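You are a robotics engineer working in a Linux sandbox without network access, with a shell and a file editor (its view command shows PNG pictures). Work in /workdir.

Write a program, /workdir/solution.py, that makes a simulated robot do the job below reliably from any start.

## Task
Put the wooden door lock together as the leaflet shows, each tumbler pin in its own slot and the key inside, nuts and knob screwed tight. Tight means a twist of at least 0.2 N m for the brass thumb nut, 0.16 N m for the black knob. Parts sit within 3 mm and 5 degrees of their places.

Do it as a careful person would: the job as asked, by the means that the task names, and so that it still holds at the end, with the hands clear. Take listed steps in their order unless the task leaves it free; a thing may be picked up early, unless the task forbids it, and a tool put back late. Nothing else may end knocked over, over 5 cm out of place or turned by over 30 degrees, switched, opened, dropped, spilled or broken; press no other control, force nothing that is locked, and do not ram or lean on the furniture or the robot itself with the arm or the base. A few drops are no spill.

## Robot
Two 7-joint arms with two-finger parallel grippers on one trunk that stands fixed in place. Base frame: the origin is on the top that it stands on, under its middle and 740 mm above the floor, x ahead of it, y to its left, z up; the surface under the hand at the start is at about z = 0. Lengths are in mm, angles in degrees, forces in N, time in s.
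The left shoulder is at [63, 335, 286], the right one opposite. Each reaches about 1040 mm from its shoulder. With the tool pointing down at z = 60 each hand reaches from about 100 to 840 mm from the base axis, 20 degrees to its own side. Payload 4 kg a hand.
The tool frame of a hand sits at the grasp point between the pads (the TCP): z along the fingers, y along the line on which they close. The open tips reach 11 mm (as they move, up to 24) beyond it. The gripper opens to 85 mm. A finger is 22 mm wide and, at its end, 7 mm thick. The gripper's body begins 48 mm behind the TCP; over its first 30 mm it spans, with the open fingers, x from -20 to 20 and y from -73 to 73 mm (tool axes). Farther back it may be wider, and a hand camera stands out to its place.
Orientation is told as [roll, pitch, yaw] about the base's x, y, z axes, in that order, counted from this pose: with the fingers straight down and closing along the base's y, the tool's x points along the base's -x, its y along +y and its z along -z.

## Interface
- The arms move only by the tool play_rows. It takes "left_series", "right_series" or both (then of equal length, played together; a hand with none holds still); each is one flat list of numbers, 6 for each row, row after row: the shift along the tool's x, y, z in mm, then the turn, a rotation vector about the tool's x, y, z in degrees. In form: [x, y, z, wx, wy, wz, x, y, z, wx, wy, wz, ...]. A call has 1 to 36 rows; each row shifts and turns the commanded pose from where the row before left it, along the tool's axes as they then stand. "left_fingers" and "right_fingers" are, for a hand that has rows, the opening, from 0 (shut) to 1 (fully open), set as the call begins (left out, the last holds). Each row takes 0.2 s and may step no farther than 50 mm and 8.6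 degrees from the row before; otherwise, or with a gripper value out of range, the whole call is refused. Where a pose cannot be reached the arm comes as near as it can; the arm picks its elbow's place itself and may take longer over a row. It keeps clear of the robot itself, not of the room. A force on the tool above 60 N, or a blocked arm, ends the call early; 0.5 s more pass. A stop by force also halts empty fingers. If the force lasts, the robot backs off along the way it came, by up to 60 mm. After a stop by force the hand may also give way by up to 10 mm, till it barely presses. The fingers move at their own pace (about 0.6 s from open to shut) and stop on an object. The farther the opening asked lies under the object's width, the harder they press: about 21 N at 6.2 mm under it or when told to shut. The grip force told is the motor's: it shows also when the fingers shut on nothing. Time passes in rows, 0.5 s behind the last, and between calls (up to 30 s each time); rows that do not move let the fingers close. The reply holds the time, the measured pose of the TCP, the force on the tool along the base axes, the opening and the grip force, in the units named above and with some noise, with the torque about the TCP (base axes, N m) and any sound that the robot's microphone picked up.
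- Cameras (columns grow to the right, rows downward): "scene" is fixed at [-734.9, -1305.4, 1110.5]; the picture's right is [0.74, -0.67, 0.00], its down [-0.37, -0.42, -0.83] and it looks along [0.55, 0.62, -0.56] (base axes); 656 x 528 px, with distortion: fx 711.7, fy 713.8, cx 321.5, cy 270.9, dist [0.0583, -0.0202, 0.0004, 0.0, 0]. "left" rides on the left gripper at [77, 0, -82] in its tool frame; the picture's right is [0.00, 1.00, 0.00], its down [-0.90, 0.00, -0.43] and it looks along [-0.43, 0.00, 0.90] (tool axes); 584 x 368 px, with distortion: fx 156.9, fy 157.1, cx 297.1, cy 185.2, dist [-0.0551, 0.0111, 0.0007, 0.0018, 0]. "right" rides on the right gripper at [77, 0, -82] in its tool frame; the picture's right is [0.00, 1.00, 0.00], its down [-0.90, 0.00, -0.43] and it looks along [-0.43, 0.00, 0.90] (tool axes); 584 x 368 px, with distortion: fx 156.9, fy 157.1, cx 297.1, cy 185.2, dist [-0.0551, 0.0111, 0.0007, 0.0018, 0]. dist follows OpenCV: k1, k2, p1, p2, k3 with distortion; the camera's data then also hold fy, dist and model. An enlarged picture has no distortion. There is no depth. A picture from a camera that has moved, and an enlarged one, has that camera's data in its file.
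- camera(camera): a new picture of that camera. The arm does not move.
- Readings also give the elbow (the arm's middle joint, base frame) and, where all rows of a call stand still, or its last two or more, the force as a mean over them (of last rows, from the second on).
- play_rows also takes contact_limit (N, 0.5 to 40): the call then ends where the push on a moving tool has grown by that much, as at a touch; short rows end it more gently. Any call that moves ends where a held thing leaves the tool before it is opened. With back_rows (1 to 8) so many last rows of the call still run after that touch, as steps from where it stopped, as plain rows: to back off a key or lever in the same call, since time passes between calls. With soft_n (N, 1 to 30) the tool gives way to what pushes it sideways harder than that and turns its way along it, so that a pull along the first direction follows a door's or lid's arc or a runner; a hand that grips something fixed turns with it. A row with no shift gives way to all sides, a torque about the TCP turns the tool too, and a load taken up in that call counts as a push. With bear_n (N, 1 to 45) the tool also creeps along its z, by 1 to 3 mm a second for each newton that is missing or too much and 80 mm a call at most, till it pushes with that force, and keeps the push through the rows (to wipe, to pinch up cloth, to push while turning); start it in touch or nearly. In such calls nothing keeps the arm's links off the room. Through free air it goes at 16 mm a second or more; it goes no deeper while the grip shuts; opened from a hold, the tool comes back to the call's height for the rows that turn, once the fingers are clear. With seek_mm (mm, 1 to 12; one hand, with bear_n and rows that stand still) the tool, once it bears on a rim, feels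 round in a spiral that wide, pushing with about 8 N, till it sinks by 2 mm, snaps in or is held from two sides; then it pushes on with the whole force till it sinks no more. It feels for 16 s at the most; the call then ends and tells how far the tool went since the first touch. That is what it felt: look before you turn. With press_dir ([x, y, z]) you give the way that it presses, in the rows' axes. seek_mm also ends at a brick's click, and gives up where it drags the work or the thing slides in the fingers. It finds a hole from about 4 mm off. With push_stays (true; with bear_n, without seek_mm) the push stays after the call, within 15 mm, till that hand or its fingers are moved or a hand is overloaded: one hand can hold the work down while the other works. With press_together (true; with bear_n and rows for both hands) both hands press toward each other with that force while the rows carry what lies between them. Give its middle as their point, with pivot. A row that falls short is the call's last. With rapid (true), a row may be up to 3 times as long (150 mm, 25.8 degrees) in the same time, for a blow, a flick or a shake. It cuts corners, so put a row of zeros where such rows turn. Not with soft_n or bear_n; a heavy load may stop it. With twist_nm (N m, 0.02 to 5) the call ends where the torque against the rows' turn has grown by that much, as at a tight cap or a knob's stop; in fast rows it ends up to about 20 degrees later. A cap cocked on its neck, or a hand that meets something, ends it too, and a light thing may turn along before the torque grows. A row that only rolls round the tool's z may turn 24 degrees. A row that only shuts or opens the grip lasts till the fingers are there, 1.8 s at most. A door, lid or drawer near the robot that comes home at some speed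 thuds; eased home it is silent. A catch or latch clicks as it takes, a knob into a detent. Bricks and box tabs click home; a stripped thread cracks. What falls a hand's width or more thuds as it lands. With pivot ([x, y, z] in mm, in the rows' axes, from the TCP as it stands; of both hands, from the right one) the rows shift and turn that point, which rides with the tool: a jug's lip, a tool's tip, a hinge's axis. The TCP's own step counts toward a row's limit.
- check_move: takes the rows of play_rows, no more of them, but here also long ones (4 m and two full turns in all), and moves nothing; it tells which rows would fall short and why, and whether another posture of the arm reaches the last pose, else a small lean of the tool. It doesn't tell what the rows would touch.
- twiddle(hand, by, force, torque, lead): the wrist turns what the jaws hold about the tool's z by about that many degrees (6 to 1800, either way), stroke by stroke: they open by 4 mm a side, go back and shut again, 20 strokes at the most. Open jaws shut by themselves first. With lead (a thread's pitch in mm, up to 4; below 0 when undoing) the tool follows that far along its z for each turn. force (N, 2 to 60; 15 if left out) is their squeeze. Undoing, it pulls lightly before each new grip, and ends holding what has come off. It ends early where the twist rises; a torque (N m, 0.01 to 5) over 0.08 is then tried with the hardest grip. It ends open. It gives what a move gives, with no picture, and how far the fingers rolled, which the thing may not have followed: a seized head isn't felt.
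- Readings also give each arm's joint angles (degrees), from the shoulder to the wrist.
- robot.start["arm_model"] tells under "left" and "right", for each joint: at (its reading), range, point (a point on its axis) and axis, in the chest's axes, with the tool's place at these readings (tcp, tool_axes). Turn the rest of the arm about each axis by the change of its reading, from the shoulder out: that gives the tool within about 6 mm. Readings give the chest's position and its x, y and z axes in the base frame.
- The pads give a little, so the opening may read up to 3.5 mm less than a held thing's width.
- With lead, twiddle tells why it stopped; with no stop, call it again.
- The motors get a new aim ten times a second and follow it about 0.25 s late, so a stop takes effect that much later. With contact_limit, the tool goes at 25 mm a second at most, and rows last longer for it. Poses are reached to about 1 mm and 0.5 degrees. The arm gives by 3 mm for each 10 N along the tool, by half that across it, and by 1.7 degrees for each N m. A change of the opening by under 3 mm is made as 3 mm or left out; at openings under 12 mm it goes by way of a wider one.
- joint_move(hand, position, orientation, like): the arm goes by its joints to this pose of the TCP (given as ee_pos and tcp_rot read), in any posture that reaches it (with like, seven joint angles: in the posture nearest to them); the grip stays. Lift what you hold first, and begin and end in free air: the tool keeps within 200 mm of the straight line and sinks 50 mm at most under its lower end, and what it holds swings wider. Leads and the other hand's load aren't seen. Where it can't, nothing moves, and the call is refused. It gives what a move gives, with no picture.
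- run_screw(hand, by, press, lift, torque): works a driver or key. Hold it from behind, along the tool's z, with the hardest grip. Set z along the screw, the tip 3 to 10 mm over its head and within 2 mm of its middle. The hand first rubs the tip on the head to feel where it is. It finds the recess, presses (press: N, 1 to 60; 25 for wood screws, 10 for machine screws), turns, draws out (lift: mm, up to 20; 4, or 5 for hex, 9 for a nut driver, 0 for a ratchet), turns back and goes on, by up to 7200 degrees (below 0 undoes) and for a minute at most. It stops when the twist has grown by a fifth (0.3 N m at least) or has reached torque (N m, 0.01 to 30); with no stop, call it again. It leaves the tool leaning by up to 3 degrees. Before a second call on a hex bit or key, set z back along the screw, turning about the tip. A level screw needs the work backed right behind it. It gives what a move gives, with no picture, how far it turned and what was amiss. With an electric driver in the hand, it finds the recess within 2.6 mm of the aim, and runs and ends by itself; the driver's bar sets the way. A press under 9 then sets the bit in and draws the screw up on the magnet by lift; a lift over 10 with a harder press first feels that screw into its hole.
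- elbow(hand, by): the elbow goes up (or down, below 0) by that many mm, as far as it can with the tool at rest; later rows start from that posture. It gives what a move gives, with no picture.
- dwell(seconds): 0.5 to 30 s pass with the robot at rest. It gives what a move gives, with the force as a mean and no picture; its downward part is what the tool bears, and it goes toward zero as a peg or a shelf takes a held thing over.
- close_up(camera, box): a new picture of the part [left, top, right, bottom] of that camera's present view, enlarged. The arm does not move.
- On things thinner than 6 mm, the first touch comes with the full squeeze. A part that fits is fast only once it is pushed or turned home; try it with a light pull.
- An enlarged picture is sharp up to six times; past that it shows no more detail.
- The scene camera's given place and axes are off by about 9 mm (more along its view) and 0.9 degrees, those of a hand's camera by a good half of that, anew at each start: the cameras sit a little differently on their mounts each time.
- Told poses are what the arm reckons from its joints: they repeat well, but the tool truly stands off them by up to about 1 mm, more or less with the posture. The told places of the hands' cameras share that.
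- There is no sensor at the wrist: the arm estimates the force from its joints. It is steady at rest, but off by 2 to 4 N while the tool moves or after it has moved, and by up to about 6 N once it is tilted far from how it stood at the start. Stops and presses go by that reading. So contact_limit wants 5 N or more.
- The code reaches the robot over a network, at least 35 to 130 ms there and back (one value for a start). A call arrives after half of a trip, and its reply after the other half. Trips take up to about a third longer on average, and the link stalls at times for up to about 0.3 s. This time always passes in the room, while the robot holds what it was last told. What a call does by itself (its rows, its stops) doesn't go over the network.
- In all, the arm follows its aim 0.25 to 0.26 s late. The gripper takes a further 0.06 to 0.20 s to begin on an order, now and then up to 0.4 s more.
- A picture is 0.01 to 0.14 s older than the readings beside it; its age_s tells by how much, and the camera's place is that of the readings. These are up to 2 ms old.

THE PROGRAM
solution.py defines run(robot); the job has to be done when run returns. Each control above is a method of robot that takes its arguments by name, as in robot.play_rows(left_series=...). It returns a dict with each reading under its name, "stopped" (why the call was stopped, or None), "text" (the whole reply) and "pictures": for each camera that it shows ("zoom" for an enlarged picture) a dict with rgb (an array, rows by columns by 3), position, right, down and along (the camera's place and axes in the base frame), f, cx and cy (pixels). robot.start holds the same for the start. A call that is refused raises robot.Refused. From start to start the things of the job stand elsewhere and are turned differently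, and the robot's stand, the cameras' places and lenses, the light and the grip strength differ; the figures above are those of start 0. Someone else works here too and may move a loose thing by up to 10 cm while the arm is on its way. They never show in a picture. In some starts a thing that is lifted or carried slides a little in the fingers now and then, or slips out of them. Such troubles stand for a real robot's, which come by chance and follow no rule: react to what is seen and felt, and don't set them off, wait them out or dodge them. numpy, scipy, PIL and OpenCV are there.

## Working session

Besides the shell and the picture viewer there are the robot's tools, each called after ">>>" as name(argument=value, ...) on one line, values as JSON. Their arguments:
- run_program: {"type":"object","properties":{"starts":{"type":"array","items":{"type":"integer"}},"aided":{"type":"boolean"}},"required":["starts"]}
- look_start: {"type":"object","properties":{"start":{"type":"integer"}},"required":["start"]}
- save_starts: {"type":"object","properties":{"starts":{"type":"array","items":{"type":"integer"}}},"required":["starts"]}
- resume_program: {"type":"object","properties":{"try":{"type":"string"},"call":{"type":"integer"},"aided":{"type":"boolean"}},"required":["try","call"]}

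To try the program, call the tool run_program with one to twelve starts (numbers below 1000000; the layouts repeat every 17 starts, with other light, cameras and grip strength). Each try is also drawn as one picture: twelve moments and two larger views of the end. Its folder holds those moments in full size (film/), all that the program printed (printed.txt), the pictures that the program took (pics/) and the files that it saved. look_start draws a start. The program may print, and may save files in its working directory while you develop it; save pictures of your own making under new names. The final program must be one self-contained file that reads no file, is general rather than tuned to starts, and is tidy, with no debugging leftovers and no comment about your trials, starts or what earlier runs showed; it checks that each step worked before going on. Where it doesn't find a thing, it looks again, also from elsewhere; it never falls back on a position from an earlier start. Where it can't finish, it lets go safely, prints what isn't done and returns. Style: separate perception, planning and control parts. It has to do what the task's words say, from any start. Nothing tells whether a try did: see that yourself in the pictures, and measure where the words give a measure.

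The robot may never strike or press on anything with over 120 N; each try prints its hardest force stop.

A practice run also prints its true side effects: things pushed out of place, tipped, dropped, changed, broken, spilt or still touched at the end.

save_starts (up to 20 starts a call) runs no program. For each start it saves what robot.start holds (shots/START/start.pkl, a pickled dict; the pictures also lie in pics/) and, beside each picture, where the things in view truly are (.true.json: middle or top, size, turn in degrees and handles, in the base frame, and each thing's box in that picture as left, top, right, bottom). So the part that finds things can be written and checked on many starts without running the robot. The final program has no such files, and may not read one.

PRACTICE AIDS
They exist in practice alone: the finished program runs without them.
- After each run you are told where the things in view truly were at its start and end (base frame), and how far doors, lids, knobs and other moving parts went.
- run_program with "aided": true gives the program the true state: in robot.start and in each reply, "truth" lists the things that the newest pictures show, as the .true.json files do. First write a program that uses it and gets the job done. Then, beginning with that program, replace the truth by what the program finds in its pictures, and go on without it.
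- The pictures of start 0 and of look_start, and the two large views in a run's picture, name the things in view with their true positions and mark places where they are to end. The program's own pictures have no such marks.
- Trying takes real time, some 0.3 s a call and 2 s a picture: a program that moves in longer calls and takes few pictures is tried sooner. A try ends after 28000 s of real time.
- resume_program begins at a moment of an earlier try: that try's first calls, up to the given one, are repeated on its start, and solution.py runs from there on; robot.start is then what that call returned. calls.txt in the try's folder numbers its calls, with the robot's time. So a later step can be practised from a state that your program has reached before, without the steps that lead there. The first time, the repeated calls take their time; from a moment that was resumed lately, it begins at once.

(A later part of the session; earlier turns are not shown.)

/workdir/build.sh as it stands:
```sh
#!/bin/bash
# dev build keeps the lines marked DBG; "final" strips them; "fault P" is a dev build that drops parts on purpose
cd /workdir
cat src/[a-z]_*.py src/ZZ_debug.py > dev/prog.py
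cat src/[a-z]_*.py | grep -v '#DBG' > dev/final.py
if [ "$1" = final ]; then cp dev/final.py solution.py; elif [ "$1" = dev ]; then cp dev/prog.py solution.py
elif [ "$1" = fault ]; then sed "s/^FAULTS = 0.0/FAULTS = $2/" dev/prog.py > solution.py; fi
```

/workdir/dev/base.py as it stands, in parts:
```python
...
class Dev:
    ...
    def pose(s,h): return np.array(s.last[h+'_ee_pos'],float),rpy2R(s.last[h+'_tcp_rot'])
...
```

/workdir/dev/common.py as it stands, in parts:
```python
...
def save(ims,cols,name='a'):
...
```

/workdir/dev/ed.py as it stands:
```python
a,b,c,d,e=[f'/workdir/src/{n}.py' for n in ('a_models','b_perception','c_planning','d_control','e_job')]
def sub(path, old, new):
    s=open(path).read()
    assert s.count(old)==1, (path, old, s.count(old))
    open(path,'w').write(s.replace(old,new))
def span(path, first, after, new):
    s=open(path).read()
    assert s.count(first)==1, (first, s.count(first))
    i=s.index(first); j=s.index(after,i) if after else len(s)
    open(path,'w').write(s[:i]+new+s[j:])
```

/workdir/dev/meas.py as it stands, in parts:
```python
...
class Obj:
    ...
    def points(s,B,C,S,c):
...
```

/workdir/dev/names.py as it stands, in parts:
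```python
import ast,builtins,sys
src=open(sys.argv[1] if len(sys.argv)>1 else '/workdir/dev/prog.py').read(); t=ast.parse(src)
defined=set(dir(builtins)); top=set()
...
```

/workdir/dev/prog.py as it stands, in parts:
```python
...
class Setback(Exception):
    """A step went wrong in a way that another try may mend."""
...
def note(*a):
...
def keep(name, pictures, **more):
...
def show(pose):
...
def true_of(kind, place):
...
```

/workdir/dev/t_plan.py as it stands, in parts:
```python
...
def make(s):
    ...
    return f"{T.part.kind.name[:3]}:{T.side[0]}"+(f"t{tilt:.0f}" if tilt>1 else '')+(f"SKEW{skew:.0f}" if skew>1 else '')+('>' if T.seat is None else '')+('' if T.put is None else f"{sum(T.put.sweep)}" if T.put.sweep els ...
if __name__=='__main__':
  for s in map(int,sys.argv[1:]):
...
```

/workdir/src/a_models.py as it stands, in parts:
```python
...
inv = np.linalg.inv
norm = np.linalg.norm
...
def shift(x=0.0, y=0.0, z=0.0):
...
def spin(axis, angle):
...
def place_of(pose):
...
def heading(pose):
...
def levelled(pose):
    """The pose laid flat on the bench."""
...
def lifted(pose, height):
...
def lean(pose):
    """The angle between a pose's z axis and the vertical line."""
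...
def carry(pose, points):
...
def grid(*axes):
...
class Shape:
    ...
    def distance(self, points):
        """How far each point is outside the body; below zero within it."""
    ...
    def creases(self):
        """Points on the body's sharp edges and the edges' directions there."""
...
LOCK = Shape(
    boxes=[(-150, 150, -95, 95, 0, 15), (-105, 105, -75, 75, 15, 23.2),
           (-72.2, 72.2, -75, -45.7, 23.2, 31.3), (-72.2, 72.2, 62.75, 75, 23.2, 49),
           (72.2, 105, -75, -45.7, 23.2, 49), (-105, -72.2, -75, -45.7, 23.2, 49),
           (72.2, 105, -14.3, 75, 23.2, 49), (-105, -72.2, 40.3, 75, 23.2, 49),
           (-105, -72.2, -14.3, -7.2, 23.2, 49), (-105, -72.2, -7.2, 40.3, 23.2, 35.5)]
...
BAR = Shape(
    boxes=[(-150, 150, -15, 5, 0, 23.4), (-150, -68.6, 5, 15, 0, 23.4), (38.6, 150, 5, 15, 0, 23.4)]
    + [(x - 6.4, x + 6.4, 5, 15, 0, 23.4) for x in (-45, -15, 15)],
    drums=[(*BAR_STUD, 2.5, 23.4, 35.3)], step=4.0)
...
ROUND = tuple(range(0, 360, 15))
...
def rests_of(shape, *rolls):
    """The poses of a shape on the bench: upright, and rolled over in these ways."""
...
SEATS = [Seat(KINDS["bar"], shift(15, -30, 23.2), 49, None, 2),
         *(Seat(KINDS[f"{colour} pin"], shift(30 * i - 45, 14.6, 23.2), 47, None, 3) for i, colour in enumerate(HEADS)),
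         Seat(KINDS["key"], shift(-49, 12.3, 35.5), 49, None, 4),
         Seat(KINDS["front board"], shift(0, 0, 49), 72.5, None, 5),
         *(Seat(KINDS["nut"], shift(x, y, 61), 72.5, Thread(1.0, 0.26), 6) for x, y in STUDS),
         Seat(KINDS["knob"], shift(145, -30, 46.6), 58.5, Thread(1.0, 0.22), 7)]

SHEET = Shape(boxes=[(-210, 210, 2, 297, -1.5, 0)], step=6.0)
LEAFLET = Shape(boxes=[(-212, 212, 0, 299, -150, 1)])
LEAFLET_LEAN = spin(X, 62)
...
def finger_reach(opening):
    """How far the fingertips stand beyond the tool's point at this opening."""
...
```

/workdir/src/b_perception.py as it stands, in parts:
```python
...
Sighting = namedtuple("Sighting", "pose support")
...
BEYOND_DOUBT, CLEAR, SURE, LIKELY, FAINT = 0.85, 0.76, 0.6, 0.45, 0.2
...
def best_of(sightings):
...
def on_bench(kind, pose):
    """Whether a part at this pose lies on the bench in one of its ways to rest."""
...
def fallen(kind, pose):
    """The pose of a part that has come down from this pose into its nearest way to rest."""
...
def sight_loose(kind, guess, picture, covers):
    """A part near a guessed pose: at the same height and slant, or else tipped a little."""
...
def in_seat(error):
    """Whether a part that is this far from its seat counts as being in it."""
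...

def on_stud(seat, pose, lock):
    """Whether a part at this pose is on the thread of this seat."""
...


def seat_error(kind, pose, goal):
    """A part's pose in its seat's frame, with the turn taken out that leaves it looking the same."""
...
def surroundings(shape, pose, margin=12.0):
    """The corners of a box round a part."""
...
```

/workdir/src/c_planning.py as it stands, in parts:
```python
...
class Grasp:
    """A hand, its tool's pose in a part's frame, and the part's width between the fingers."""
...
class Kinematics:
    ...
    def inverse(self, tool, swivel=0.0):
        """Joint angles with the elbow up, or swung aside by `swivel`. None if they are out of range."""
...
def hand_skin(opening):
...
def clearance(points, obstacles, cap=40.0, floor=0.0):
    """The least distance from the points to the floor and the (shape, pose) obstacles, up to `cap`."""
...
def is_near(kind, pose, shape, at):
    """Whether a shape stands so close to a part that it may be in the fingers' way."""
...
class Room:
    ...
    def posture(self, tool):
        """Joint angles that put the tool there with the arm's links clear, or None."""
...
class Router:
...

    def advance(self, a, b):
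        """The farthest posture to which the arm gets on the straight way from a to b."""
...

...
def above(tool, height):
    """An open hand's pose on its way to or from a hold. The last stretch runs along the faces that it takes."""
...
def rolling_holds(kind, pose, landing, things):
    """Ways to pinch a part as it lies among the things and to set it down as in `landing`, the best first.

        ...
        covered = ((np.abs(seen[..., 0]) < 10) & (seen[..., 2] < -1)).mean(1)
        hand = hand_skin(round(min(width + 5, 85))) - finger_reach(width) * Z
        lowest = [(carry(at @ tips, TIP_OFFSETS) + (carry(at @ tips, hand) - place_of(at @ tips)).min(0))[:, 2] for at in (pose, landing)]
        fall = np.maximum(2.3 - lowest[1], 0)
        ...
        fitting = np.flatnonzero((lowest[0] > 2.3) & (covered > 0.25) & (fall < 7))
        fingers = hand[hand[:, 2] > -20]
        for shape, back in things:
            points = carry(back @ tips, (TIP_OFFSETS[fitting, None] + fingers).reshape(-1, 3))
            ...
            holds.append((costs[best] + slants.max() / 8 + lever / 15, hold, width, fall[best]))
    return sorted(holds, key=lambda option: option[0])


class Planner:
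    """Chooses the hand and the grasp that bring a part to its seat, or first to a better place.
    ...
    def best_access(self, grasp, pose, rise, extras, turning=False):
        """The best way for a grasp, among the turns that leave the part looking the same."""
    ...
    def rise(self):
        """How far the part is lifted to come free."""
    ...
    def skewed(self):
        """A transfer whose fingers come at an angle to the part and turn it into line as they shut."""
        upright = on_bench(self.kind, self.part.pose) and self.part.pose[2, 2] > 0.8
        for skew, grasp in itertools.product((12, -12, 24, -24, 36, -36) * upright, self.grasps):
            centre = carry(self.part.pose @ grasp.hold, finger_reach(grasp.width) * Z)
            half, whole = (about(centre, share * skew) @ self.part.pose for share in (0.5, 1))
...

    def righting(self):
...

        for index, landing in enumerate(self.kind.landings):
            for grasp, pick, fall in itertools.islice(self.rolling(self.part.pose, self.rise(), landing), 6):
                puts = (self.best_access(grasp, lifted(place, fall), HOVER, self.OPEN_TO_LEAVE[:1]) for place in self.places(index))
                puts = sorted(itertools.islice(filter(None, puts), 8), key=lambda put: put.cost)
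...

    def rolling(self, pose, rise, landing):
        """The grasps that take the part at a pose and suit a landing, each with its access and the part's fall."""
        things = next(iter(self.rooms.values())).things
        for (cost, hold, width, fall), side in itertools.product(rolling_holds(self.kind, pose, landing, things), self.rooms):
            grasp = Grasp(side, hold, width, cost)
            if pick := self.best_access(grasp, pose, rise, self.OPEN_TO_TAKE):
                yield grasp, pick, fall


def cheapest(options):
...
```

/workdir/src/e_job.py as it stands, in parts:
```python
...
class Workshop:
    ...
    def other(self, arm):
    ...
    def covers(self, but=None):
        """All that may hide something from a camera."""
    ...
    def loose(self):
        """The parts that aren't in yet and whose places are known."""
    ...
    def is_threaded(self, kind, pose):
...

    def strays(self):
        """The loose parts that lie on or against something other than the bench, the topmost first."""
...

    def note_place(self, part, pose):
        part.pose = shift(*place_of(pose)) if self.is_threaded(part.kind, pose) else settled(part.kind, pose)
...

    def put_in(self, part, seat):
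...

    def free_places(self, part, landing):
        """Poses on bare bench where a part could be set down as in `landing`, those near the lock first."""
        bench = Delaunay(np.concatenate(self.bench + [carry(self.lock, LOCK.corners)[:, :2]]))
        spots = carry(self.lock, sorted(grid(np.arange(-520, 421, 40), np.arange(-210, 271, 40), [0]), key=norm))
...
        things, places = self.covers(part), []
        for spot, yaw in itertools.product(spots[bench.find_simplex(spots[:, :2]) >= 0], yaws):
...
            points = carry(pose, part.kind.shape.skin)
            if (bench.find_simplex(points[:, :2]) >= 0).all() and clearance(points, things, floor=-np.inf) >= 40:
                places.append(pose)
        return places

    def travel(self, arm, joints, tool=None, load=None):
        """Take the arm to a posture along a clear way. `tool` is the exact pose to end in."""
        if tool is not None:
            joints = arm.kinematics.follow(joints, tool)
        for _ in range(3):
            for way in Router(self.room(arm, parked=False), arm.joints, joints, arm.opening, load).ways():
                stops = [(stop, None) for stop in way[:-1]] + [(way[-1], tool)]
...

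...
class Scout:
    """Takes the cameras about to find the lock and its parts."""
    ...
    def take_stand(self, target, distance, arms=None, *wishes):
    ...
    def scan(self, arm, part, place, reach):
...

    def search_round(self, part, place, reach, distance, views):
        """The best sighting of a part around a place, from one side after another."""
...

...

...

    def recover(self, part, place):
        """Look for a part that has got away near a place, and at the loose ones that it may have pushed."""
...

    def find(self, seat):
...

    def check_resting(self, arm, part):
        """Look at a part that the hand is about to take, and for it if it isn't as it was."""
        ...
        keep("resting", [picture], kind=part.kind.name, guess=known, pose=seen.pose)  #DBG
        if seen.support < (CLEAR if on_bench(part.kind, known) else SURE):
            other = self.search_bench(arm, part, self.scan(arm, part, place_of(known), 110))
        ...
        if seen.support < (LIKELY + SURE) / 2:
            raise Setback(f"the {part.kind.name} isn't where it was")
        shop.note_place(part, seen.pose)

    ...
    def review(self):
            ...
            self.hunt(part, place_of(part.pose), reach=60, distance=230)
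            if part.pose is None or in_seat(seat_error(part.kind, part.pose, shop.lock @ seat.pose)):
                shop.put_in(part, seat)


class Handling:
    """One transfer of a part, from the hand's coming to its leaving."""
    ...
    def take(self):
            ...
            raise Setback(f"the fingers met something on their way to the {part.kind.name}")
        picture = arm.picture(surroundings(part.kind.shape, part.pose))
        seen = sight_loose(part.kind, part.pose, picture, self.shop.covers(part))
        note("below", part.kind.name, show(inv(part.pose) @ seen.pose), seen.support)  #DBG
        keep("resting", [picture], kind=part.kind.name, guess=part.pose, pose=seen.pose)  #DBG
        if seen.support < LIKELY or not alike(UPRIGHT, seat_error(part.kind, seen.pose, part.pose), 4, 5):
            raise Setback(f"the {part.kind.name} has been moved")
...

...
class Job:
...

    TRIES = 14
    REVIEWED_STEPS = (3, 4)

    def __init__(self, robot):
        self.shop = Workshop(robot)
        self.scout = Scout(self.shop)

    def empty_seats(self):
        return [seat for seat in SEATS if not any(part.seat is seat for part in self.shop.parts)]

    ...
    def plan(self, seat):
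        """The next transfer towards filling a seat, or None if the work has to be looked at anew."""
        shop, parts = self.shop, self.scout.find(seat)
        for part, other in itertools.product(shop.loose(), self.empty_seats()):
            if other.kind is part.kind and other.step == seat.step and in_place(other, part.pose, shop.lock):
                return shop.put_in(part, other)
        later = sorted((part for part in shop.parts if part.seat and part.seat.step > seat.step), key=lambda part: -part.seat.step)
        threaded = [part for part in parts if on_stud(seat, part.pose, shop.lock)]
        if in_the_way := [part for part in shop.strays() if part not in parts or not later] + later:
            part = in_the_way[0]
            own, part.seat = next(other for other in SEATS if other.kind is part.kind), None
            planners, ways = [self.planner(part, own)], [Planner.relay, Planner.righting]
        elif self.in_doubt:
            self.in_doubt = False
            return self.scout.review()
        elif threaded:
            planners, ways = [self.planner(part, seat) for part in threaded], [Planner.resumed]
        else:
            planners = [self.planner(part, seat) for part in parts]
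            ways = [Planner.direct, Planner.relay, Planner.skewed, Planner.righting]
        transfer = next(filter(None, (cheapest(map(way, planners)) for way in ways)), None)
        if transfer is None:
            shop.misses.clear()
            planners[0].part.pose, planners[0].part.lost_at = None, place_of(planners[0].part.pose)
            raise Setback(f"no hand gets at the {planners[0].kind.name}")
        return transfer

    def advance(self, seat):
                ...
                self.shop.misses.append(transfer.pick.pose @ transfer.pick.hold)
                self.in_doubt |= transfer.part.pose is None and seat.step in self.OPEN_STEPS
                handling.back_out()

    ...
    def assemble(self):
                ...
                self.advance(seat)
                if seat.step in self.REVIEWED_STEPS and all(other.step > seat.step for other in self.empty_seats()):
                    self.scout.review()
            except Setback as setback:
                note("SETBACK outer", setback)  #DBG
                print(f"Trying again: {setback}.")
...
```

```bash
cd /workdir && cat > /tmp/e4.py <<'EOF'
import sys; sys.path.insert(0,'/workdir/dev')
from ed import *
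sub(b,'''def on_stud(''','''def in_place(seat, pose, lock):
    """Whether a part at this pose fills a seat that has no thread."""
    return not seat.thread and in_seat(seat_error(seat.kind, pose, lock @ seat.pose))


def on_stud(''')
sub(a,'''
SHEET = Shape''','''

def seat_for(kind):
    return next(seat for seat in SEATS if seat.kind is kind)


SHEET = Shape''')
sub(e,'''in_seat(seat_error(part.kind, part.pose, shop.lock @ seat.pose)):
                shop.put_in(part, seat)


class Handling''','''in_place(seat, part.pose, shop.lock):
                shop.put_in(part, seat)


class Handling''')
span(e,'    def strays(self):','    def note_place(','''    def in_the_way(self, seat):
        """The parts to be taken off before a seat is filled, the topmost first: strays, and those of later steps."""
        parts = [part for part in self.loose() if not on_bench(part.kind, part.pose) and not self.is_threaded(part.kind, part.pose)]
        parts += [part for part in self.parts if part.seat and part.seat.step > seat.step]
        return sorted(parts, key=lambda part: (seat_for(part.kind).step, carry(part.pose, part.kind.shape.middle)[2]))[::-1]

''')
span(e,'    def search_round(self','    def recover(self','''    def search_round(self, part, hint, place, reach, distance, views):
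        """The best sighting of a part at a hinted pose or around a place, from one side after another."""
        def nearness(_, eye):
            return sum(max(0.0, 110 - norm((eye - place_of(plan.pictures[0].eye))[:2])) / 3 for plan in plans)

        plans, best = [], Sighting(None, 0.0)
        for _ in range(views):
            with contextlib.suppress(Setback):
                self.take_stand(place * (1, 1, 0), distance, None, nearness)
                if hint is not None and (best := best_of([best, self.glance(self.arm, part, hint)])).support > CLEAR:
                    return best
                plan = self.scan(self.arm, part, place, reach)
                if plan.bench:
                    plans.append(plan)
                    best = best_of([best, self.search_bench(self.arm, part, plan)])
            if best.support > CLEAR:
                return best
        return best_of([best, self.search_heights(part, plans, place, reach)]) if len(plans) > 1 else best

    def hunt(self, part, place, reach=170, distance=280, views=3):
        """Look for a part around a place, and once more where that leaves a doubt."""
        hint, part.pose = part.pose, None
        seen = self.search_round(part, hint, place, reach, distance, views)
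        if FAINT < seen.support < (SURE + CLEAR) / 2 and views > 1:
            place = carry(seen.pose, part.kind.shape.middle)
            seen = best_of([seen, self.search_round(part, None, place, 50, distance - 40, views)])
        note("HUNT", part.kind.name, seen.support and show(seen.pose @ shift(*part.kind.shape.middle)), seen.support, true_of(part.kind, place if seen.pose is None else place_of(seen.pose)))  #DBG
        if seen.support > (LIKELY if seen.support and on_bench(part.kind, seen.pose) else SURE):
            self.shop.note_place(part, seen.pose)

''')
span(e,'    def check_resting(self','        if seen.support < (CLEAR if','''    def glance(self, arm, part, pose):
        """The sighting of a loose part in a close-up of where it should be."""
        picture = arm.picture(surroundings(part.kind.shape, pose))
        seen = sight_loose(part.kind, pose, picture, self.shop.covers(part))
        note("resting", part.kind.name, show(inv(pose) @ seen.pose), seen.support)  #DBG
        keep("resting", [picture], kind=part.kind.name, guess=pose, pose=seen.pose)  #DBG
        return seen

    def check_resting(self, arm, part):
        """Look at a part that the hand is about to take, and for it if it isn't as it was."""
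        known = part.pose
        seen = self.glance(arm, part, known)
''')
sub(e,'''            raise Setback(f"the {part.kind.name} isn't where it was")
        shop.note_place(part, seen.pose)''','''            raise Setback(f"the {part.kind.name} isn't where it was")
        self.shop.note_place(part, seen.pose)''')
span(e,'''        picture = arm.picture(surroundings(part.kind.shape, part.pose))
        seen = sight_loose(part.kind, part.pose, picture''','        if seen.support < LIKELY or not alike','''        seen = self.scout.glance(arm, part, part.pose)
''')
sub(e,'''    TRIES = 14
    REVIEWED_STEPS = (3, 4)
''','''    TRIES, DEAD_END = 20, 5
    REVIEWED_STEPS = (3, 4)
''')
sub(e,'''        self.scout = Scout(self.shop)

    def empty''','''        self.scout = Scout(self.shop)
        self.review_due = False

    def empty''')
span(e,'        shop, parts = self.shop, self.scout.find(seat)\n','    def advance(self','''        shop, parts = self.shop, self.scout.find(seat)
        for part in parts:
            if in_place(seat, part.pose, shop.lock):
                return shop.put_in(part, seat)
        if in_the_way := shop.in_the_way(seat):
            parts, ways = in_the_way[:1], [Planner.relay, Planner.righting]
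            seat, parts[0].seat = seat_for(parts[0].kind), None
        elif self.review_due:
            self.review_due = False
            return self.scout.review()
        elif threaded := [part for part in parts if on_stud(seat, part.pose, shop.lock)]:
            parts, ways = threaded, [Planner.resumed]
        else:
            ways = [Planner.direct, Planner.relay, Planner.skewed, Planner.righting]
        planners = [self.planner(part, seat) for part in parts]
        transfer = next(filter(None, (cheapest(map(way, planners)) for way in ways)), None)
        if transfer is None:
            shop.misses.clear()
            self.scout.recover(parts[0], place_of(parts[0].pose))
            raise Setback(f"no hand gets at the {seat.kind.name}")
        return transfer

''')
sub(e,'''                self.in_doubt |= transfer.part.pose is None and seat.step in self.OPEN_STEPS
''','''                self.review_due |= transfer.part.pose is None and not seat.thread and seat is not SEATS[0]
''')
sub(e,'''                if seat.step in self.REVIEWED_STEPS and all(other.step > seat.step for other in self.empty_seats()):
                    self.scout.review()
            except Setback as setback:
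''','''                self.review_due |= seat.step in self.REVIEWED_STEPS and all(other.step > seat.step for other in self.empty_seats())
            except Setback as setback:
                tries[id(seat)] += self.DEAD_END
''')
EOF
python3 /tmp/e4.py && ./build.sh && cat dev/names.py | head -20; python3 dev/names.py; cd dev; OMP_NUM_THREADS=1 python3 t_plan.py 0 1 4
```

```text
import ast,builtins,sys
src=open(sys.argv[1] if len(sys.argv)>1 else '/workdir/dev/prog.py').read(); t=ast.parse(src)
defined=set(dir(builtins)); top=set()
for n in ast.walk(t):
    if isinstance(n,(ast.FunctionDef,ast.ClassDef)): defined.add(n.name); top.add(n.name)
    if isinstance(n,ast.Name) and isinstance(n.ctx,ast.Store): defined.add(n.id); top.add(n.id)
    if isinstance(n,ast.arg): defined.add(n.arg)
    if isinstance(n,(ast.Import,ast.ImportFrom)): x={(a.asname or a.name).split('.')[0] for a in n.names}; defined|=x; top|=x
    if isinstance(n,ast.ExceptHandler) and n.name: defined.add(n.name)
used={n.id for n in ast.walk(t) if isinstance(n,ast.Name) and isinstance(n.ctx,ast.Load)}|{n.attr for n in ast.walk(t) if isinstance(n,ast.Attribute)}
print('undefined',{n.id for n in ast.walk(t) if isinstance(n,ast.Name) and n.id not in defined},'unused',top-used)
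undefined set() unused {'run', '__getattr__', 'load_state', 'time', '_'}
0 34s bar:l red:l(r6) cre:l(r4) bla:l(r4) yel:r(r4) key:l fro:rt12 nut:r240 nut:rt12168 nut:r240 nut:lt12240 kno:r240
1 35s bar:r red:lt25(r6) cre:lt12(r4) bla:l(r4) yel:l(r4) key:l !!TypeError nut:l240 nut:r240 nut:l240 nut:rt12240 kno:rt12132
4 56s bar:r red:lt55(o9) cre:lt12> cre:l(r4) bla:l(r4) yel:l(r4) key:r fro:rt25 nut:l240 nut:r240 nut:l240 nut:lt12240 kno:l240
```

```bash
cd /workdir && python3 - <<'EOF'
import sys; sys.path.insert(0,'/workdir/dev')
from ed import *
sub(c,'''        upright = on_bench(self.kind, self.part.pose) and self.part.pose[2, 2] > 0.8
        for skew, grasp in itertools.product((12, -12, 24, -24, 36, -36) * upright, self.grasps):
''','''        upright = on_bench(self.kind, self.part.pose) and self.part.pose[2, 2] > 0.8
        for skew, grasp in itertools.product((12, -12, 24, -24, 36, -36) if upright else (), self.grasps):
''')
EOF
./build.sh; cat > dev/t_drop.py <<'EOF'
from t_plan import *
def state(s,k):
    job=make(s); shop=job.shop
    for seat in SEATS[:k]:
        shop.put_in(next(p for p in shop.parts if p.kind is seat.kind and not p.seat),seat)
    job.scout.recover=lambda *a:None
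    return job,next(p for p in shop.parts if p.kind is SEATS[k].kind and not p.seat)
def dropped(job,part,rng,mode):
    shop=job.shop; kind=part.kind; things=shop.covers(part); sk=np.r_[kind.shape.skin,kind.shape.creases[0]]
    def gap(p): return clearance(carry(p,sk),things,floor=-1e9)
    while True:
        r=rng.integers(len(kind.rests)); rest=kind.rests[r]
        if mode=='lock': xy=carry(shop.lock,np.r_[rng.uniform([-150,-95],[150,95]),0])
        else: a=rng.random(); xy=(1-a)*place_of(part.pose)+a*place_of(shop.lock)+rng.normal(size=3)*60
        p=shift(*xy[:2])@spin(Z,rng.uniform(0,360))@rest
        if mode=='lock':
            h=80.0
            while h>0 and gap(lifted(p,h))>0.2: h-=max(0.2,gap(lifted(p,h))-0.1)
            if h<=0: continue
            p=lifted(p,h); P=carry(p,sk); d=np.min([s.distance(carry(inv(a),P)) for s,a in things],0); C=P[d<1][:,:2]
            try: ok=Delaunay(C+rng.normal(size=C.shape)*1.0).find_simplex(carry(p,kind.shape.core).mean(0)[:2])>=0
            except Exception: ok=False
            if ok: return p,r
        elif gap(p)>0:
            if mode=='roll':
                w=np.exp(1j*rng.uniform(0,6.28)); w=shift(w.real,w.imag); n=0
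                while n<150 and gap(w@p)>0.2: p=w@p; n+=1
                if n==150: continue
            return p,r
if __name__=='__main__':
  mode,k,n=sys.argv[1],int(sys.argv[2]),int(sys.argv[3]); seeds=[int(x) for x in sys.argv[4:]] or range(n)
  for i in seeds:
    rng=np.random.default_rng(i+100*k); s=int(rng.integers(17)); job,part=state(s,k); shop=job.shop; seat=SEATS[k]
    p,r=dropped(job,part,rng,mode)
    for o in shop.parts:
        if o is not part and o.kind is part.kind and not o.seat: o.pose=None
    shop.note_place(part,p); out=[]; t0=time.time(); at=carry(inv(shop.lock)@p,part.kind.shape.middle).round()
    for _ in range(6):
        try: T=job.plan(seat)
        except Setback as e: out.append('!!FAIL'); break
        if T is None: out.append('in'); break
        out.append(f"{T.side[0]} t{lean(T.pick.pose@T.pick.hold):.0f}>{lean(T.put.pose@T.put.hold) if T.put else -1:.0f} w{T.width:.0f}+{T.pick.opening-T.width:.0f} L{np.degrees(np.arccos(np.clip((T.put or T.pick).pose[2,2],-1,1))):.0f} c{T.cost:.0f}|")
        if T.seat: break
        shop.note_place(part,fallen(part.kind,(T.put or T.pick).pose))
    print(i,'lay',s,part.kind.name,'rest',r,at,f'yaw {heading(inv(shop.lock)@p@inv(part.kind.rests[r])):.0f} {time.time()-t0:.0f}s',*out,flush=True)
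EOF
cd dev; export OMP_NUM_THREADS=1; (timeout 500 python3 t_drop.py bench 0 10 > /tmp/d1.txt 2>&1; timeout 200 python3 t_drop.py bench 5 6 >> /tmp/d1.txt 2>&1) & timeout 550 python3 t_drop.py roll 8 20 > /tmp/d2.txt 2>&1; wait; cat /tmp/d1.txt /tmp/d2.txt
```

```text
0 lay 14 bar rest 0 [-286.  178.   18.] yaw -11 1s l t0>0 w30+20 L0 c4|
1 lay 8 bar rest 3 [-349.   53.   12.] yaw -93 3s !!FAIL
2 lay 14 bar rest 2 [-405.  188.   15.] yaw 36 19s l t0>0 w23+20 L90 c16| l t0>0 w23+20 L90 c10| l t0>0 w23+20 L90 c10| l t0>0 w23+20 L90 c10| l t0>0 w23+20 L90 c10| l t0>0 w23+20 L90 c10|
3 lay 13 bar rest 0 [-349.   62.   18.] yaw -114 1s r t0>0 w30+20 L0 c7|
4 lay 12 bar rest 2 [-447.  -37.   15.] yaw -98 14s l t0>0 w23+20 L90 c12| l t0>0 w23+20 L90 c9| l t0>0 w23+20 L90 c9| l t0>0 w23+20 L90 c9| l t0>0 w23+20 L90 c9| l t0>0 w23+20 L90 c9|
5 lay 11 bar rest 2 [-648.  109.   15.] yaw 174 17s l t0>0 w23+20 L90 c14| l t0>0 w23+20 L90 c11| l t0>0 w23+20 L90 c11| l t0>0 w23+20 L90 c11| l t0>0 w23+20 L90 c11| l t0>0 w23+20 L90 c11|
6 lay 7 bar rest 2 [-386.   45.   15.] yaw 82 14s l t0>0 w23+20 L90 c21| l t0>0 w23+20 L90 c11| l t0>0 w23+20 L90 c11| l t0>0 w23+20 L90 c11| l t0>0 w23+20 L90 c11| l t0>0 w23+20 L90 c11|
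7 lay 16 bar rest 3 [-450.  135.   12.] yaw 60 17s l t2>0 w30+20 L180 c6| l t2>0 w30+20 L180 c5| l t2>0 w30+20 L180 c5| l t2>0 w30+20 L180 c5| l t2>0 w30+20 L180 c5| l t2>0 w30+20 L180 c5|
8 lay 12 bar rest 1 [-395.  157.   15.] yaw -178 14s l t0>0 w23+20 L90 c13| l t0>0 w23+20 L90 c9| l t0>0 w23+20 L90 c9| l t0>0 w23+20 L90 c9| l t0>0 w23+20 L90 c9| l t0>0 w23+20 L90 c9|
9 lay 7 bar rest 3 [-443.  183.   12.] yaw -156 18s l t2>0 w30+20 L180 c11| l t2>0 w30+20 L180 c6| l t2>0 w30+20 L180 c6| l t2>0 w30+20 L180 c6| l t2>0 w30+20 L180 c6| l t2>0 w30+20 L180 c6|
0 lay 11 key rest 1 [-161.  111.    6.] yaw 46 2s r t60>87 w34+20 L33 c71| l t0>0 w34+20 L0 c3|
1 lay 15 key rest 1 [-200.   97.    6.] yaw -151 13s l t0>0 w18+14 L180 c24| l t0>0 w18+20 L180 c19| l t0>0 w18+20 L180 c19| l t0>0 w18+20 L180 c19| l t0>0 w18+20 L180 c19| l t0>0 w18+20 L180 c19|
2 lay 3 key rest 0 [-190. -110.    6.] yaw -67 1s l t0>0 w34+20 L0 c6|
3 lay 4 key rest 0 [-234.  -27.    6.] yaw 55 1s r t12>12 w34+20 L0 c5|
4 lay 14 key rest 0 [-272.   99.    6.] yaw 43 0s l t0>0 w34+20 L0 c3|
5 lay 13 key rest 0 [-261.  114.    6.] yaw 65 0s l t0>0 w34+20 L0 c3|
0 lay 1 nut rest 1 [-135.  110.   13.] yaw -169 8s l t0>0 w14+20 L90 c4| l t30>60 w26+20 L0 c23| r t12>12 w26+20 L0 c25|
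1 lay 8 nut rest 0 [ -8. 219.   7.] yaw -168 4s r t25>25 w26+20 L0 c29|
2 lay 6 nut rest 2 [-108.  204.    7.] yaw 117 8s l t0>0 w26+20 L180 c25| l t60>30 w26+20 L90 c46| l t30>60 w26+20 L0 c25| r t12>12 w26+20 L0 c25|
3 lay 14 nut rest 0 [150. 161.   7.] yaw 147 4s r t12>12 w26+20 L0 c33|
4 lay 7 nut rest 2 [-108.  207.    7.] yaw -173 1s !!FAIL
5 lay 4 nut rest 0 [-163.   88.    7.] yaw 106 8s l t0>0 w26+20 L0 c19|
6 lay 7 nut rest 1 [ 53. 108.  13.] yaw -114 7s r t0>0 w26+4 L90 c40| r t30>60 w26+20 L0 c27| l t0>0 w26+20 L0 c21|
7 lay 9 nut rest 1 [ 23. 106.  13.] yaw 63 6s l t0>0 w26+4 L90 c37| r t20>70 w26+4 L0 c52| l t0>0 w26+20 L0 c19|
8 lay 14 nut rest 1 [ 73. 168.  13.] yaw 151 4s l t10>10 w14+4 L90 c32| l t30>60 w26+20 L0 c23| l t12>12 w26+20 L0 c23|
9 lay 6 nut rest 0 [-55. 108.   7.] yaw 118 15s l t35>35 w26+20 L0 c44|
10 lay 2 nut rest 0 [141. 108.   7.] yaw 62 7s r t0>0 w26+20 L0 c21|
11 lay 2 nut rest 2 [ 77. 205.   7.] yaw 91 12s l t10>10 w26+20 L180 c37| l t60>30 w26+20 L90 c51| l t30>60 w26+20 L0 c23| l t0>0 w26+20 L0 c18|
12 lay 12 nut rest 1 [-37. 227.  13.] yaw 142 7s r t0>0 w14+4 L90 c34| r t20>70 w26+20 L0 c46| l t0>0 w26+20 L0 c18|
13 lay 7 nut rest 0 [ 14. 215.   7.] yaw 126 4s l t25>25 w26+20 L0 c49|
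14 lay 4 nut rest 1 [-162.   69.   13.] yaw -21 7s l t0>0 w26+4 L90 c45| l t20>70 w26+20 L0 c43| l t0>0 w26+20 L0 c18|
15 lay 16 nut rest 0 [136. 224.   7.] yaw 110 3s l t25>25 w26+20 L0 c36|
16 lay 3 nut rest 0 [  71. -108.    7.] yaw 38 7s l t55>55 w26+20 L0 c49|
17 lay 12 nut rest 0 [163. 150.   7.] yaw -0 2s r t0>0 w26+20 L0 c21|
18 lay 10 nut rest 1 [ 77. 209.  13.] yaw -1 8s l t10>10 w14+20 L90 c15| r t30>60 w26+20 L0 c27| l t0>0 w26+20 L0 c18|
19 lay 12 nut rest 0 [-45. 109.   7.] yaw 118 17s r t35>35 w26+20 L0 c83|
```

```bash
cd /workdir/dev; export OMP_NUM_THREADS=1; cat > t.py <<'EOF'
from t_drop import *
k=0;i=4
rng=np.random.default_rng(i+100*k); s=int(rng.integers(17)); job,part=state(s,k); shop=job.shop; seat=SEATS[k]
p,r=dropped(job,part,rng,'bench'); shop.note_place(part,p); P=job.planner(part,seat); kind=part.kind
for j,L in enumerate(kind.landings):
    H=rolling_holds(kind,part.pose,L,[]); print(j,len(H),[(round(h[0]),h[2],round(h[3],1),round(lean(L@h[1]))) for h in H[:5]])
for roll in (35,40,45):
  L=rests_of(BAR,spin(X,-roll))[1]
  for op in (28,33):
    tips=shift(15,0,11.7); tips[:3,:3]=np.c_[np.cross(Z,Y),Z,Y]
    hand=hand_skin(op)-finger_reach(23.4)*Z; w=carry(L@tips,hand); print(roll,op,lean(L@tips),(L@tips)[2,2],w[:,2].min(),hand[w[:,2].argmin()],place_of(L@tips))
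EOF
python3 t.py
```

```text
0 0 []
1 0 []
2 72 [(22, np.float64(23.4), np.float64(0.0), 55), (22, np.float64(23.4), np.float64(0.0), 55), (22, np.float64(23.4), np.float64(0.0), 55), (22, np.float64(23.4), np.float64(0.0), 55), (22, np.float64(23.4), np.float64(0.2), 56)]
3 0 []
4 96 [(4, np.float64(23.4), np.float64(0.0), 0), (4, np.float64(23.4), np.float64(0.0), 0), (4, np.float64(23.4), np.float64(0.0), 0), (4, np.float64(23.4), np.float64(0.0), 0), (6, np.float64(23.4), np.float64(0.0), 10)]
5 0 []
6 96 [(12, np.float64(23.4), np.float64(0.0), 32), (12, np.float64(23.4), np.float64(0.0), 32), (12, np.float64(23.4), np.float64(0.0), 32), (12, np.float64(23.4), np.float64(0.0), 32), (13, np.float64(23.4), np.float64(0.0), 33)]
7 0 []
35 28 55.00000000000001 -0.573576436351046 0.397192220219754 [-11.   -26.    -6.11] [15.    2.3  18.19]
35 33 55.00000000000001 -0.573576436351046 -1.4269930803258148 [-11.  -28.5  -6.5] [15.    2.3  18.19]
40 28 50.00000000000001 -0.6427876096865393 2.438312510781749 [-11.   -21.2   -0.11] [15.    2.25 18.6 ]
40 33 50.00000000000001 -0.6427876096865393 0.773888570762054 [-11.  -23.7  -0.5] [15.    2.25 18.6 ]
45 28 45.00000000000001 -0.7071067811865475 3.9704045763624602 [-11.   -21.2   -0.11] [15.    2.19 18.88]
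45 33 45.00000000000001 -0.7071067811865475 2.478409268058847 [-11.  -23.7  -0.5] [15.    2.19 18.88]
```

```bash
cd /workdir && python3 - <<'EOF'
import sys; sys.path.insert(0,'/workdir/dev')
from ed import *
sub(c,'''        hand = hand_skin(round(min(width + 5, 85))) - finger_reach(width) * Z
''','''        narrow, wide = (hand_skin(round(min(width + extra, 85))) - finger_reach(width) * Z for extra in (4, 10))
        hand, fingers = np.r_[narrow, wide], narrow[narrow[:, 2] > -20]
''')
sub(c,'''        fingers = hand[hand[:, 2] > -20]
''','')
sub(c,'''            for grasp, pick, fall in itertools.islice(self.rolling(self.part.pose, self.rise(), landing), 6):
''','''            picks = itertools.islice(self.rolling(self.part.pose, self.rise(), landing), 8)
            for grasp, pick, fall in sorted(picks, key=lambda option: option[1].cost):
''')
sub(e,'''those near the lock first."""''','''roomy ones near the lock first."""''')
sub(e,'''            if (bench.find_simplex(points[:, :2]) >= 0).all() and clearance(points, things, floor=-np.inf) >= 40:
                places.append(pose)
        return places
''','''            if (bench.find_simplex(points[:, :2]) >= 0).all() and (gap := clearance(points, things, 70, -np.inf)) >= 40:
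                places.append((gap < 70, pose))
        return [pose for _, pose in sorted(places, key=lambda place: place[0])]
''')
EOF
./build.sh; cd dev; export OMP_NUM_THREADS=1; (timeout 500 python3 t_drop.py bench 0 10 > /tmp/d1.txt 2>&1; timeout 200 python3 t_drop.py bench 5 6 1 6 7 8 9 10 11 12 >> /tmp/d1.txt 2>&1) & timeout 550 python3 t_drop.py lock 8 24 > /tmp/d2.txt 2>&1; wait; cat /tmp/d1.txt /tmp/d2.txt
```

```text
0 lay 14 bar rest 0 [-286.  178.   18.] yaw -11 1s l t0>0 w30+20 L0 c4|
1 lay 8 bar rest 3 [-349.   53.   12.] yaw -93 4s !!FAIL
2 lay 14 bar rest 2 [-405.  188.   15.] yaw 36 2s l t0>55 w23+20 L35 c52| l t0>0 w30+20 L0 c2|
3 lay 13 bar rest 0 [-349.   62.   18.] yaw -114 1s r t0>0 w30+20 L0 c7|
4 lay 12 bar rest 2 [-447.  -37.   15.] yaw -98 2s l t10>56 w23+20 L35 c53| l t0>0 w30+20 L0 c8|
5 lay 11 bar rest 2 [-648.  109.   15.] yaw 174 2s l t0>55 w23+20 L35 c52| l t0>0 w30+20 L0 c3|
6 lay 7 bar rest 2 [-386.   45.   15.] yaw 82 16s l t0>0 w23+20 L90 c11| l t0>0 w23+20 L90 c11| l t0>0 w23+20 L90 c11| l t0>0 w23+20 L90 c11| l t0>0 w23+20 L90 c11| l t0>0 w23+20 L90 c11|
7 lay 16 bar rest 3 [-450.  135.   12.] yaw 60 14s l t2>58 w30+20 L122 c68| l t0>0 w23+20 L90 c9| l t0>0 w23+20 L90 c9| l t0>0 w23+20 L90 c9| l t0>0 w23+20 L90 c9| l t0>0 w23+20 L90 c9|
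8 lay 12 bar rest 1 [-395.  157.   15.] yaw -178 2s l t0>55 w23+20 L35 c54| l t0>0 w30+20 L0 c8|
9 lay 7 bar rest 3 [-443.  183.   12.] yaw -156 4s l t12>59 w30+20 L122 c73| r t0>55 w23+20 L35 c53| l t0>0 w30+20 L0 c6|
1 lay 15 key rest 1 [-200.   97.    6.] yaw -151 6s l t0>0 w18+14 L180 c26| l t60>87 w34+20 L33 c72| l t25>25 w18+20 L0 c11| l t0>0 w34+20 L0 c5|
6 lay 10 key rest 0 [-188. -143.    6.] yaw 8 1s l t12>12 w34+20 L0 c6|
7 lay 12 key rest 0 [-326.  117.    6.] yaw 130 1s l t0>0 w34+20 L0 c5|
8 lay 8 key rest 0 [-202. -186.    6.] yaw 21 1s l t0>0 w34+20 L0 c4|
9 lay 16 key rest 1 [-217.   63.    6.] yaw 84 5s r t60>87 w34+20 L33 c73| r t0>0 w18+20 L0 c8| l t0>0 w34+20 L0 c9|
10 lay 4 key rest 0 [-194. -131.    6.] yaw 100 1s r t0>0 w34+20 L0 c6|
11 lay 12 key rest 1 [-253.   63.    6.] yaw 84 5s r t60>87 w34+20 L33 c72| r t0>0 w18+20 L0 c7| l t0>0 w34+20 L0 c4|
12 lay 5 key rest 0 [-241.  -48.    6.] yaw 94 1s r t0>0 w34+20 L0 c5|
0 lay 1 nut rest 1 [-146.   -4.   60.] yaw -98 4s l t30>60 w26+20 L0 c22| r t0>0 w26+20 L0 c19|
1 lay 8 nut rest 0 [-60. -48.  68.] yaw 153 7s r t0>0 w26+20 L0 c18| r t0>0 w26+20 L0 c19|
2 lay 6 nut rest 0 [-80.  65.  82.] yaw 15 4s l t0>0 w26+20 L0 c18| r t0>0 w26+20 L0 c19|
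3 lay 14 nut rest 2 [-28.  93.  22.] yaw -137 1s !!FAIL
4 lay 7 nut rest 2 [58. 90. 22.] yaw 132 1s !!FAIL
5 lay 4 nut rest 0 [-120.  -60.   22.] yaw 139 19s !!FAIL
6 lay 7 nut rest 1 [-95.  10.  74.] yaw -112 4s r t30>60 w26+20 L0 c28| l t0>0 w26+20 L0 c21|
7 lay 9 nut rest 0 [90. 76. 68.] yaw 72 4s r t0>0 w26+20 L0 c19| l t0>0 w26+20 L0 c18|
8 lay 14 nut rest 1 [-42.  34.  74.] yaw -151 7s r t0>0 w14+20 L90 c4| r t30>60 w26+20 L0 c27| l t0>0 w26+20 L0 c18|
9 lay 6 nut rest 2 [68. -6. 68.] yaw -164 8s r t30>60 w26+20 L90 c70| r t20>70 w26+20 L0 c45| r t25>25 w26+20 L0 c28|
10 lay 2 nut rest 0 [-104.    1.   68.] yaw 63 5s r t0>0 w26+20 L0 c19| l t0>0 w26+20 L0 c19|
11 lay 2 nut rest 2 [ 32. -61.  68.] yaw 83 7s r t60>30 w26+20 L90 c48| l t30>60 w26+20 L0 c22| l t12>12 w26+20 L0 c22|
12 lay 12 nut rest 1 [-48.  29.  74.] yaw -7 7s r t0>0 w14+14 L90 c6| r t30>60 w26+20 L0 c25| l t0>0 w26+20 L0 c18|
13 lay 7 nut rest 0 [-66. -89.  22.] yaw 179 15s l t25>25 w26+20 L0 c27| l t0>0 w26+20 L0 c22|
14 lay 4 nut rest 1 [-117.   14.   60.] yaw 118 6s r t10>10 w14+4 L90 c34| r t20>70 w26+20 L0 c42| r t12>12 w26+20 L0 c21|
15 lay 16 nut rest 1 [142.  49.  28.] yaw 37 3s r t30>60 w26+20 L0 c25| l t0>0 w26+20 L0 c21|
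16 lay 3 nut rest 2 [  4. -14.  85.] yaw -88 15s l t40>50 w26+20 L90 c27| r t30>60 w26+20 L0 c26| l t0>0 w26+20 L0 c18|
17 lay 12 nut rest 0 [80. 23. 68.] yaw 151 6s l t0>0 w26+20 L0 c19| l t0>0 w26+20 L0 c18|
18 lay 10 nut rest 0 [-104.  -55.   68.] yaw 38 4s r t0>0 w26+20 L0 c19| l t0>0 w26+20 L0 c19|
19 lay 12 nut rest 0 [44. -7. 85.] yaw 25 4s r t0>0 w26+20 L0 c19| l t0>0 w26+20 L0 c19|
20 lay 11 nut rest 0 [ 85. -13.  68.] yaw 167 5s l t12>12 w26+20 L0 c22| l t0>0 w26+20 L0 c21|
21 lay 3 nut rest 2 [-21.  40.  68.] yaw -150 10s r t10>10 w26+20 L180 c36| r t60>30 w26+20 L90 c52| l t30>60 w26+20 L0 c29| l t0>0 w26+20 L0 c18|
22 lay 12 nut rest 0 [22. 75. 68.] yaw -15 5s r t0>0 w26+20 L0 c19| l t0>0 w26+20 L0 c19|
23 lay 0 nut rest 2 [124. -15.  54.] yaw -73 1s !!FAIL
```

```bash
cd /workdir && python3 - <<'EOF'
import sys; sys.path.insert(0,'/workdir/dev')
from ed import *
span(c,'''        things = next(iter(self.rooms.values())).things
''','''            grasp = Grasp(side, hold, width, cost)
            if pick''','''        things = next(iter(self.rooms.values())).things
        turns = range(0, 180, 30) if self.kind.turns == ROUND and lean(pose) < 25 else (0,)
        holds = {option[1].round(1).tobytes(): option for turn in turns
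                 for option in rolling_holds(self.kind, pose @ spin(Z, turn), landing, things)}
        for (cost, hold, width, fall), side in itertools.product(sorted(holds.values(), key=lambda option: option[0]), self.rooms):
''')
sub(c,'''    return sorted(holds, key=lambda option: option[0])
''','''    return holds
''')
sub(c,'''and to set it down as in `landing`, the best first.''','''and to set it down as in `landing`.''')
EOF
./build.sh; cd dev; export OMP_NUM_THREADS=1; cat > t.py <<'EOF'
from t_drop import *
k=0
for i in (6,1):
  rng=np.random.default_rng(i+100*k); s=int(rng.integers(17)); job,part=state(s,k); shop=job.shop; seat=SEATS[k]
  p,r=dropped(job,part,rng,'bench'); shop.note_place(part,p); P=job.planner(part,seat); kind=part.kind
  print([(o.kind.name,round(clearance(carry(part.pose,BAR.skin),[(o.kind.shape,o.pose)],floor=-99))) for o in shop.loose() if o is not part and is_near(kind,part.pose,o.kind.shape,o.pose)], place_of(p))
  for j,L in enumerate(kind.landings):
    picks=list(itertools.islice(P.rolling(part.pose,65,L),8)); print(j,len(picks),len(P.places(j)) if picks else 0)
    for g,pick,fall in picks[:8:3]:
        ik=[pl for pl in P.places(j) if P.rooms[g.side].kinematics.inverse(pl@g.hold) is not None]
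        po=[pl for pl in ik if P.rooms[g.side].posture(above(pl@g.hold,65)) is not None]
        ok=[pl for pl in po if P.best_access(g,lifted(pl,fall),65,(10,))]
        print('   ',g.side,round(fall,1),len(ik),len(po),len(ok))
EOF
python3 t.py & python3 t_drop.py lock 8 24 3 4 23 21 9; wait; python3 t_drop.py roll 8 20 4
```

```text
[('key', 25)] [387.28 128.83  15.  ]
0 0 0
1 0 0
2 8 1
    left 0.3 1 0 0
    right 0.3 1 1 0
    left 0.3 1 0 0
3 0 0
4 8 3
    left 0.0 3 3 3
    right 0.0 3 3 3
    left 0.0 3 3 3
5 0 0
6 8 2
    left 0.0 2 2 2
    right 0.0 2 1 1
    left 0.6 2 2 2
7 0 0
[('yellow pin', 0), ('cream pin', 23)] [241.37  49.15  29.93]
0 0 0
1 0 0
2 0 0
3 0 0
4 0 0
5 8 0
    left 5.1 0 0 0
    right 5.1 0 0 0
    left 5.1 0 0 0
6 8 0
    left 5.1 0 0 0
    right 5.1 0 0 0
    left 5.1 0 0 0
7 8 0
    left 0.0 0 0 0
    right 0.0 0 0 0
    left 0.0 0 0 0
3 lay 14 nut rest 2 [-28.  93.  22.] yaw -137 24s r t0>0 w26+20 L180 c20| r t50>40 w26+20 L90 c55| l t30>60 w26+20 L0 c27| l t12>12 w26+20 L0 c22|
4 lay 7 nut rest 2 [58. 90. 22.] yaw 132 7s r t20>70 w26+20 L90 c53| l t30>60 w26+20 L0 c23| r t25>25 w26+20 L0 c28|
23 lay 0 nut rest 2 [124. -15.  54.] yaw -73 7s r t30>60 w26+20 L90 c68| l t30>60 w26+20 L0 c23| r t25>25 w26+20 L0 c28|
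21 lay 3 nut rest 2 [-21.  40.  68.] yaw -150 8s l t60>30 w26+20 L90 c45| r t30>60 w26+20 L0 c26| l t0>0 w26+20 L0 c18|
9 lay 6 nut rest 2 [68. -6. 68.] yaw -164 12s l t50>40 w26+20 L90 c51| r t30>60 w26+20 L0 c22| r t25>25 w26+20 L0 c28|
4 lay 7 nut rest 2 [-108.  207.    7.] yaw -173 5s l t60>30 w26+20 L90 c58| r t30>60 w26+20 L0 c29| l t0>0 w26+20 L0 c21|
```

```bash
cd /workdir && python3 - <<'EOF'
from PIL import Image
import glob
ims=[Image.open(glob.glob(f'shots/{s}/pics/*scene.png')[0]).resize((492,396)) for s in (0,1,4,7,8,15)]
W=Image.new('RGB',(492*3,396*2))
for i,im in enumerate(ims): W.paste(im,(492*(i%3),396*(i//3)))
W.save('/tmp/sc.png')
EOF
```

```text
(no output)
```

View /tmp/sc.png

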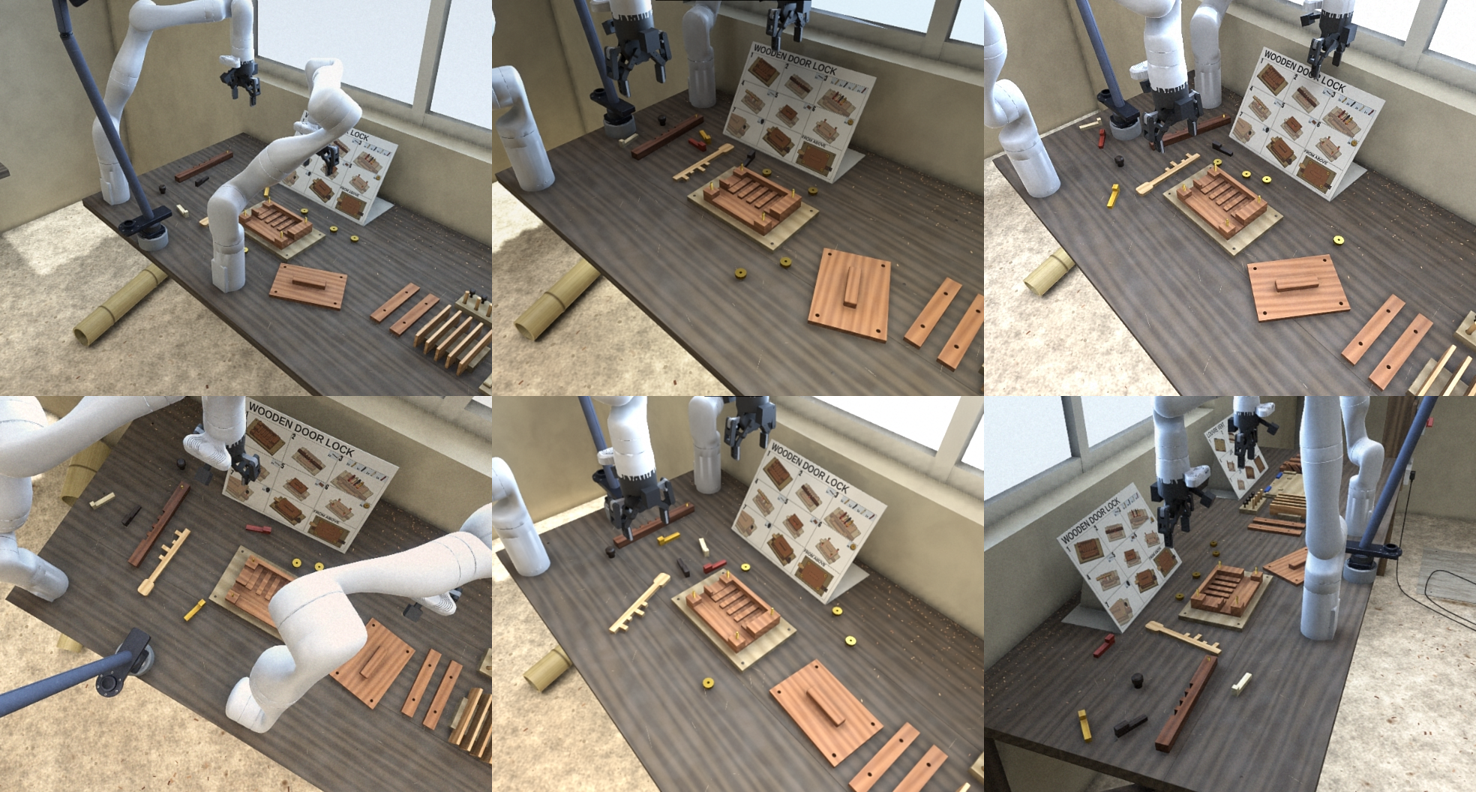

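```bash
cd /workdir && python3 - <<'EOF'
import sys; sys.path.insert(0,'/workdir/dev')
from ed import *
span(e,'    def free_places(self','    def travel(self','''    def free_places(self, part, landing):
        """Poses on bare bench where a part could be set down as in `landing`: roomy ones near the lock first, its own last.

        The bench is known to reach to all that stands on it, and to be bare as far as the kit lies."""
        feet = [arm.kinematics.shoulder for arm in self.arms.values()] + list(carry(self.lock, LOCK.corners))
        feet += [] if self.leaflet is None else list(carry(self.leaflet, [(-210, 0, 0), (210, 0, 0)]))
        bench, things, places = Delaunay(np.concatenate(self.bench + [np.array(feet)[:, :2]])), self.covers(part), []
        spots = carry(self.lock, sorted(grid(np.arange(-560, 421 - part.kind.shape.radius, 35), np.arange(-250, 271, 35), [0]), key=norm))
        yaws = [0] if part.kind.turns == ROUND and lean(landing) < 25 else range(0, 360, 45)
        for spot, yaw in itertools.product(spots[bench.find_simplex(spots[:, :2]) >= 0], yaws):
            pose = shift(*spot) @ spin(Z, heading(self.lock) + yaw) @ landing
            points = carry(pose, part.kind.shape.skin)
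            if (bench.find_simplex(points[:, :2]) >= 0).all() and (gap := clearance(points, things, 70, -np.inf)) >= 20:
                places.append((gap // 35, pose))
        own = [levelled(part.pose) @ landing] if on_bench(part.kind, part.pose) and lean(landing @ spin(Y, 90)) > 80 else []
        own = [pose for pose in own if clearance(carry(pose, part.kind.shape.skin), things, floor=-np.inf) > 8]
        return [pose for _, pose in sorted(places, key=lambda place: -place[0])] + own

''')
EOF
echo
```

```text
(no output)
```

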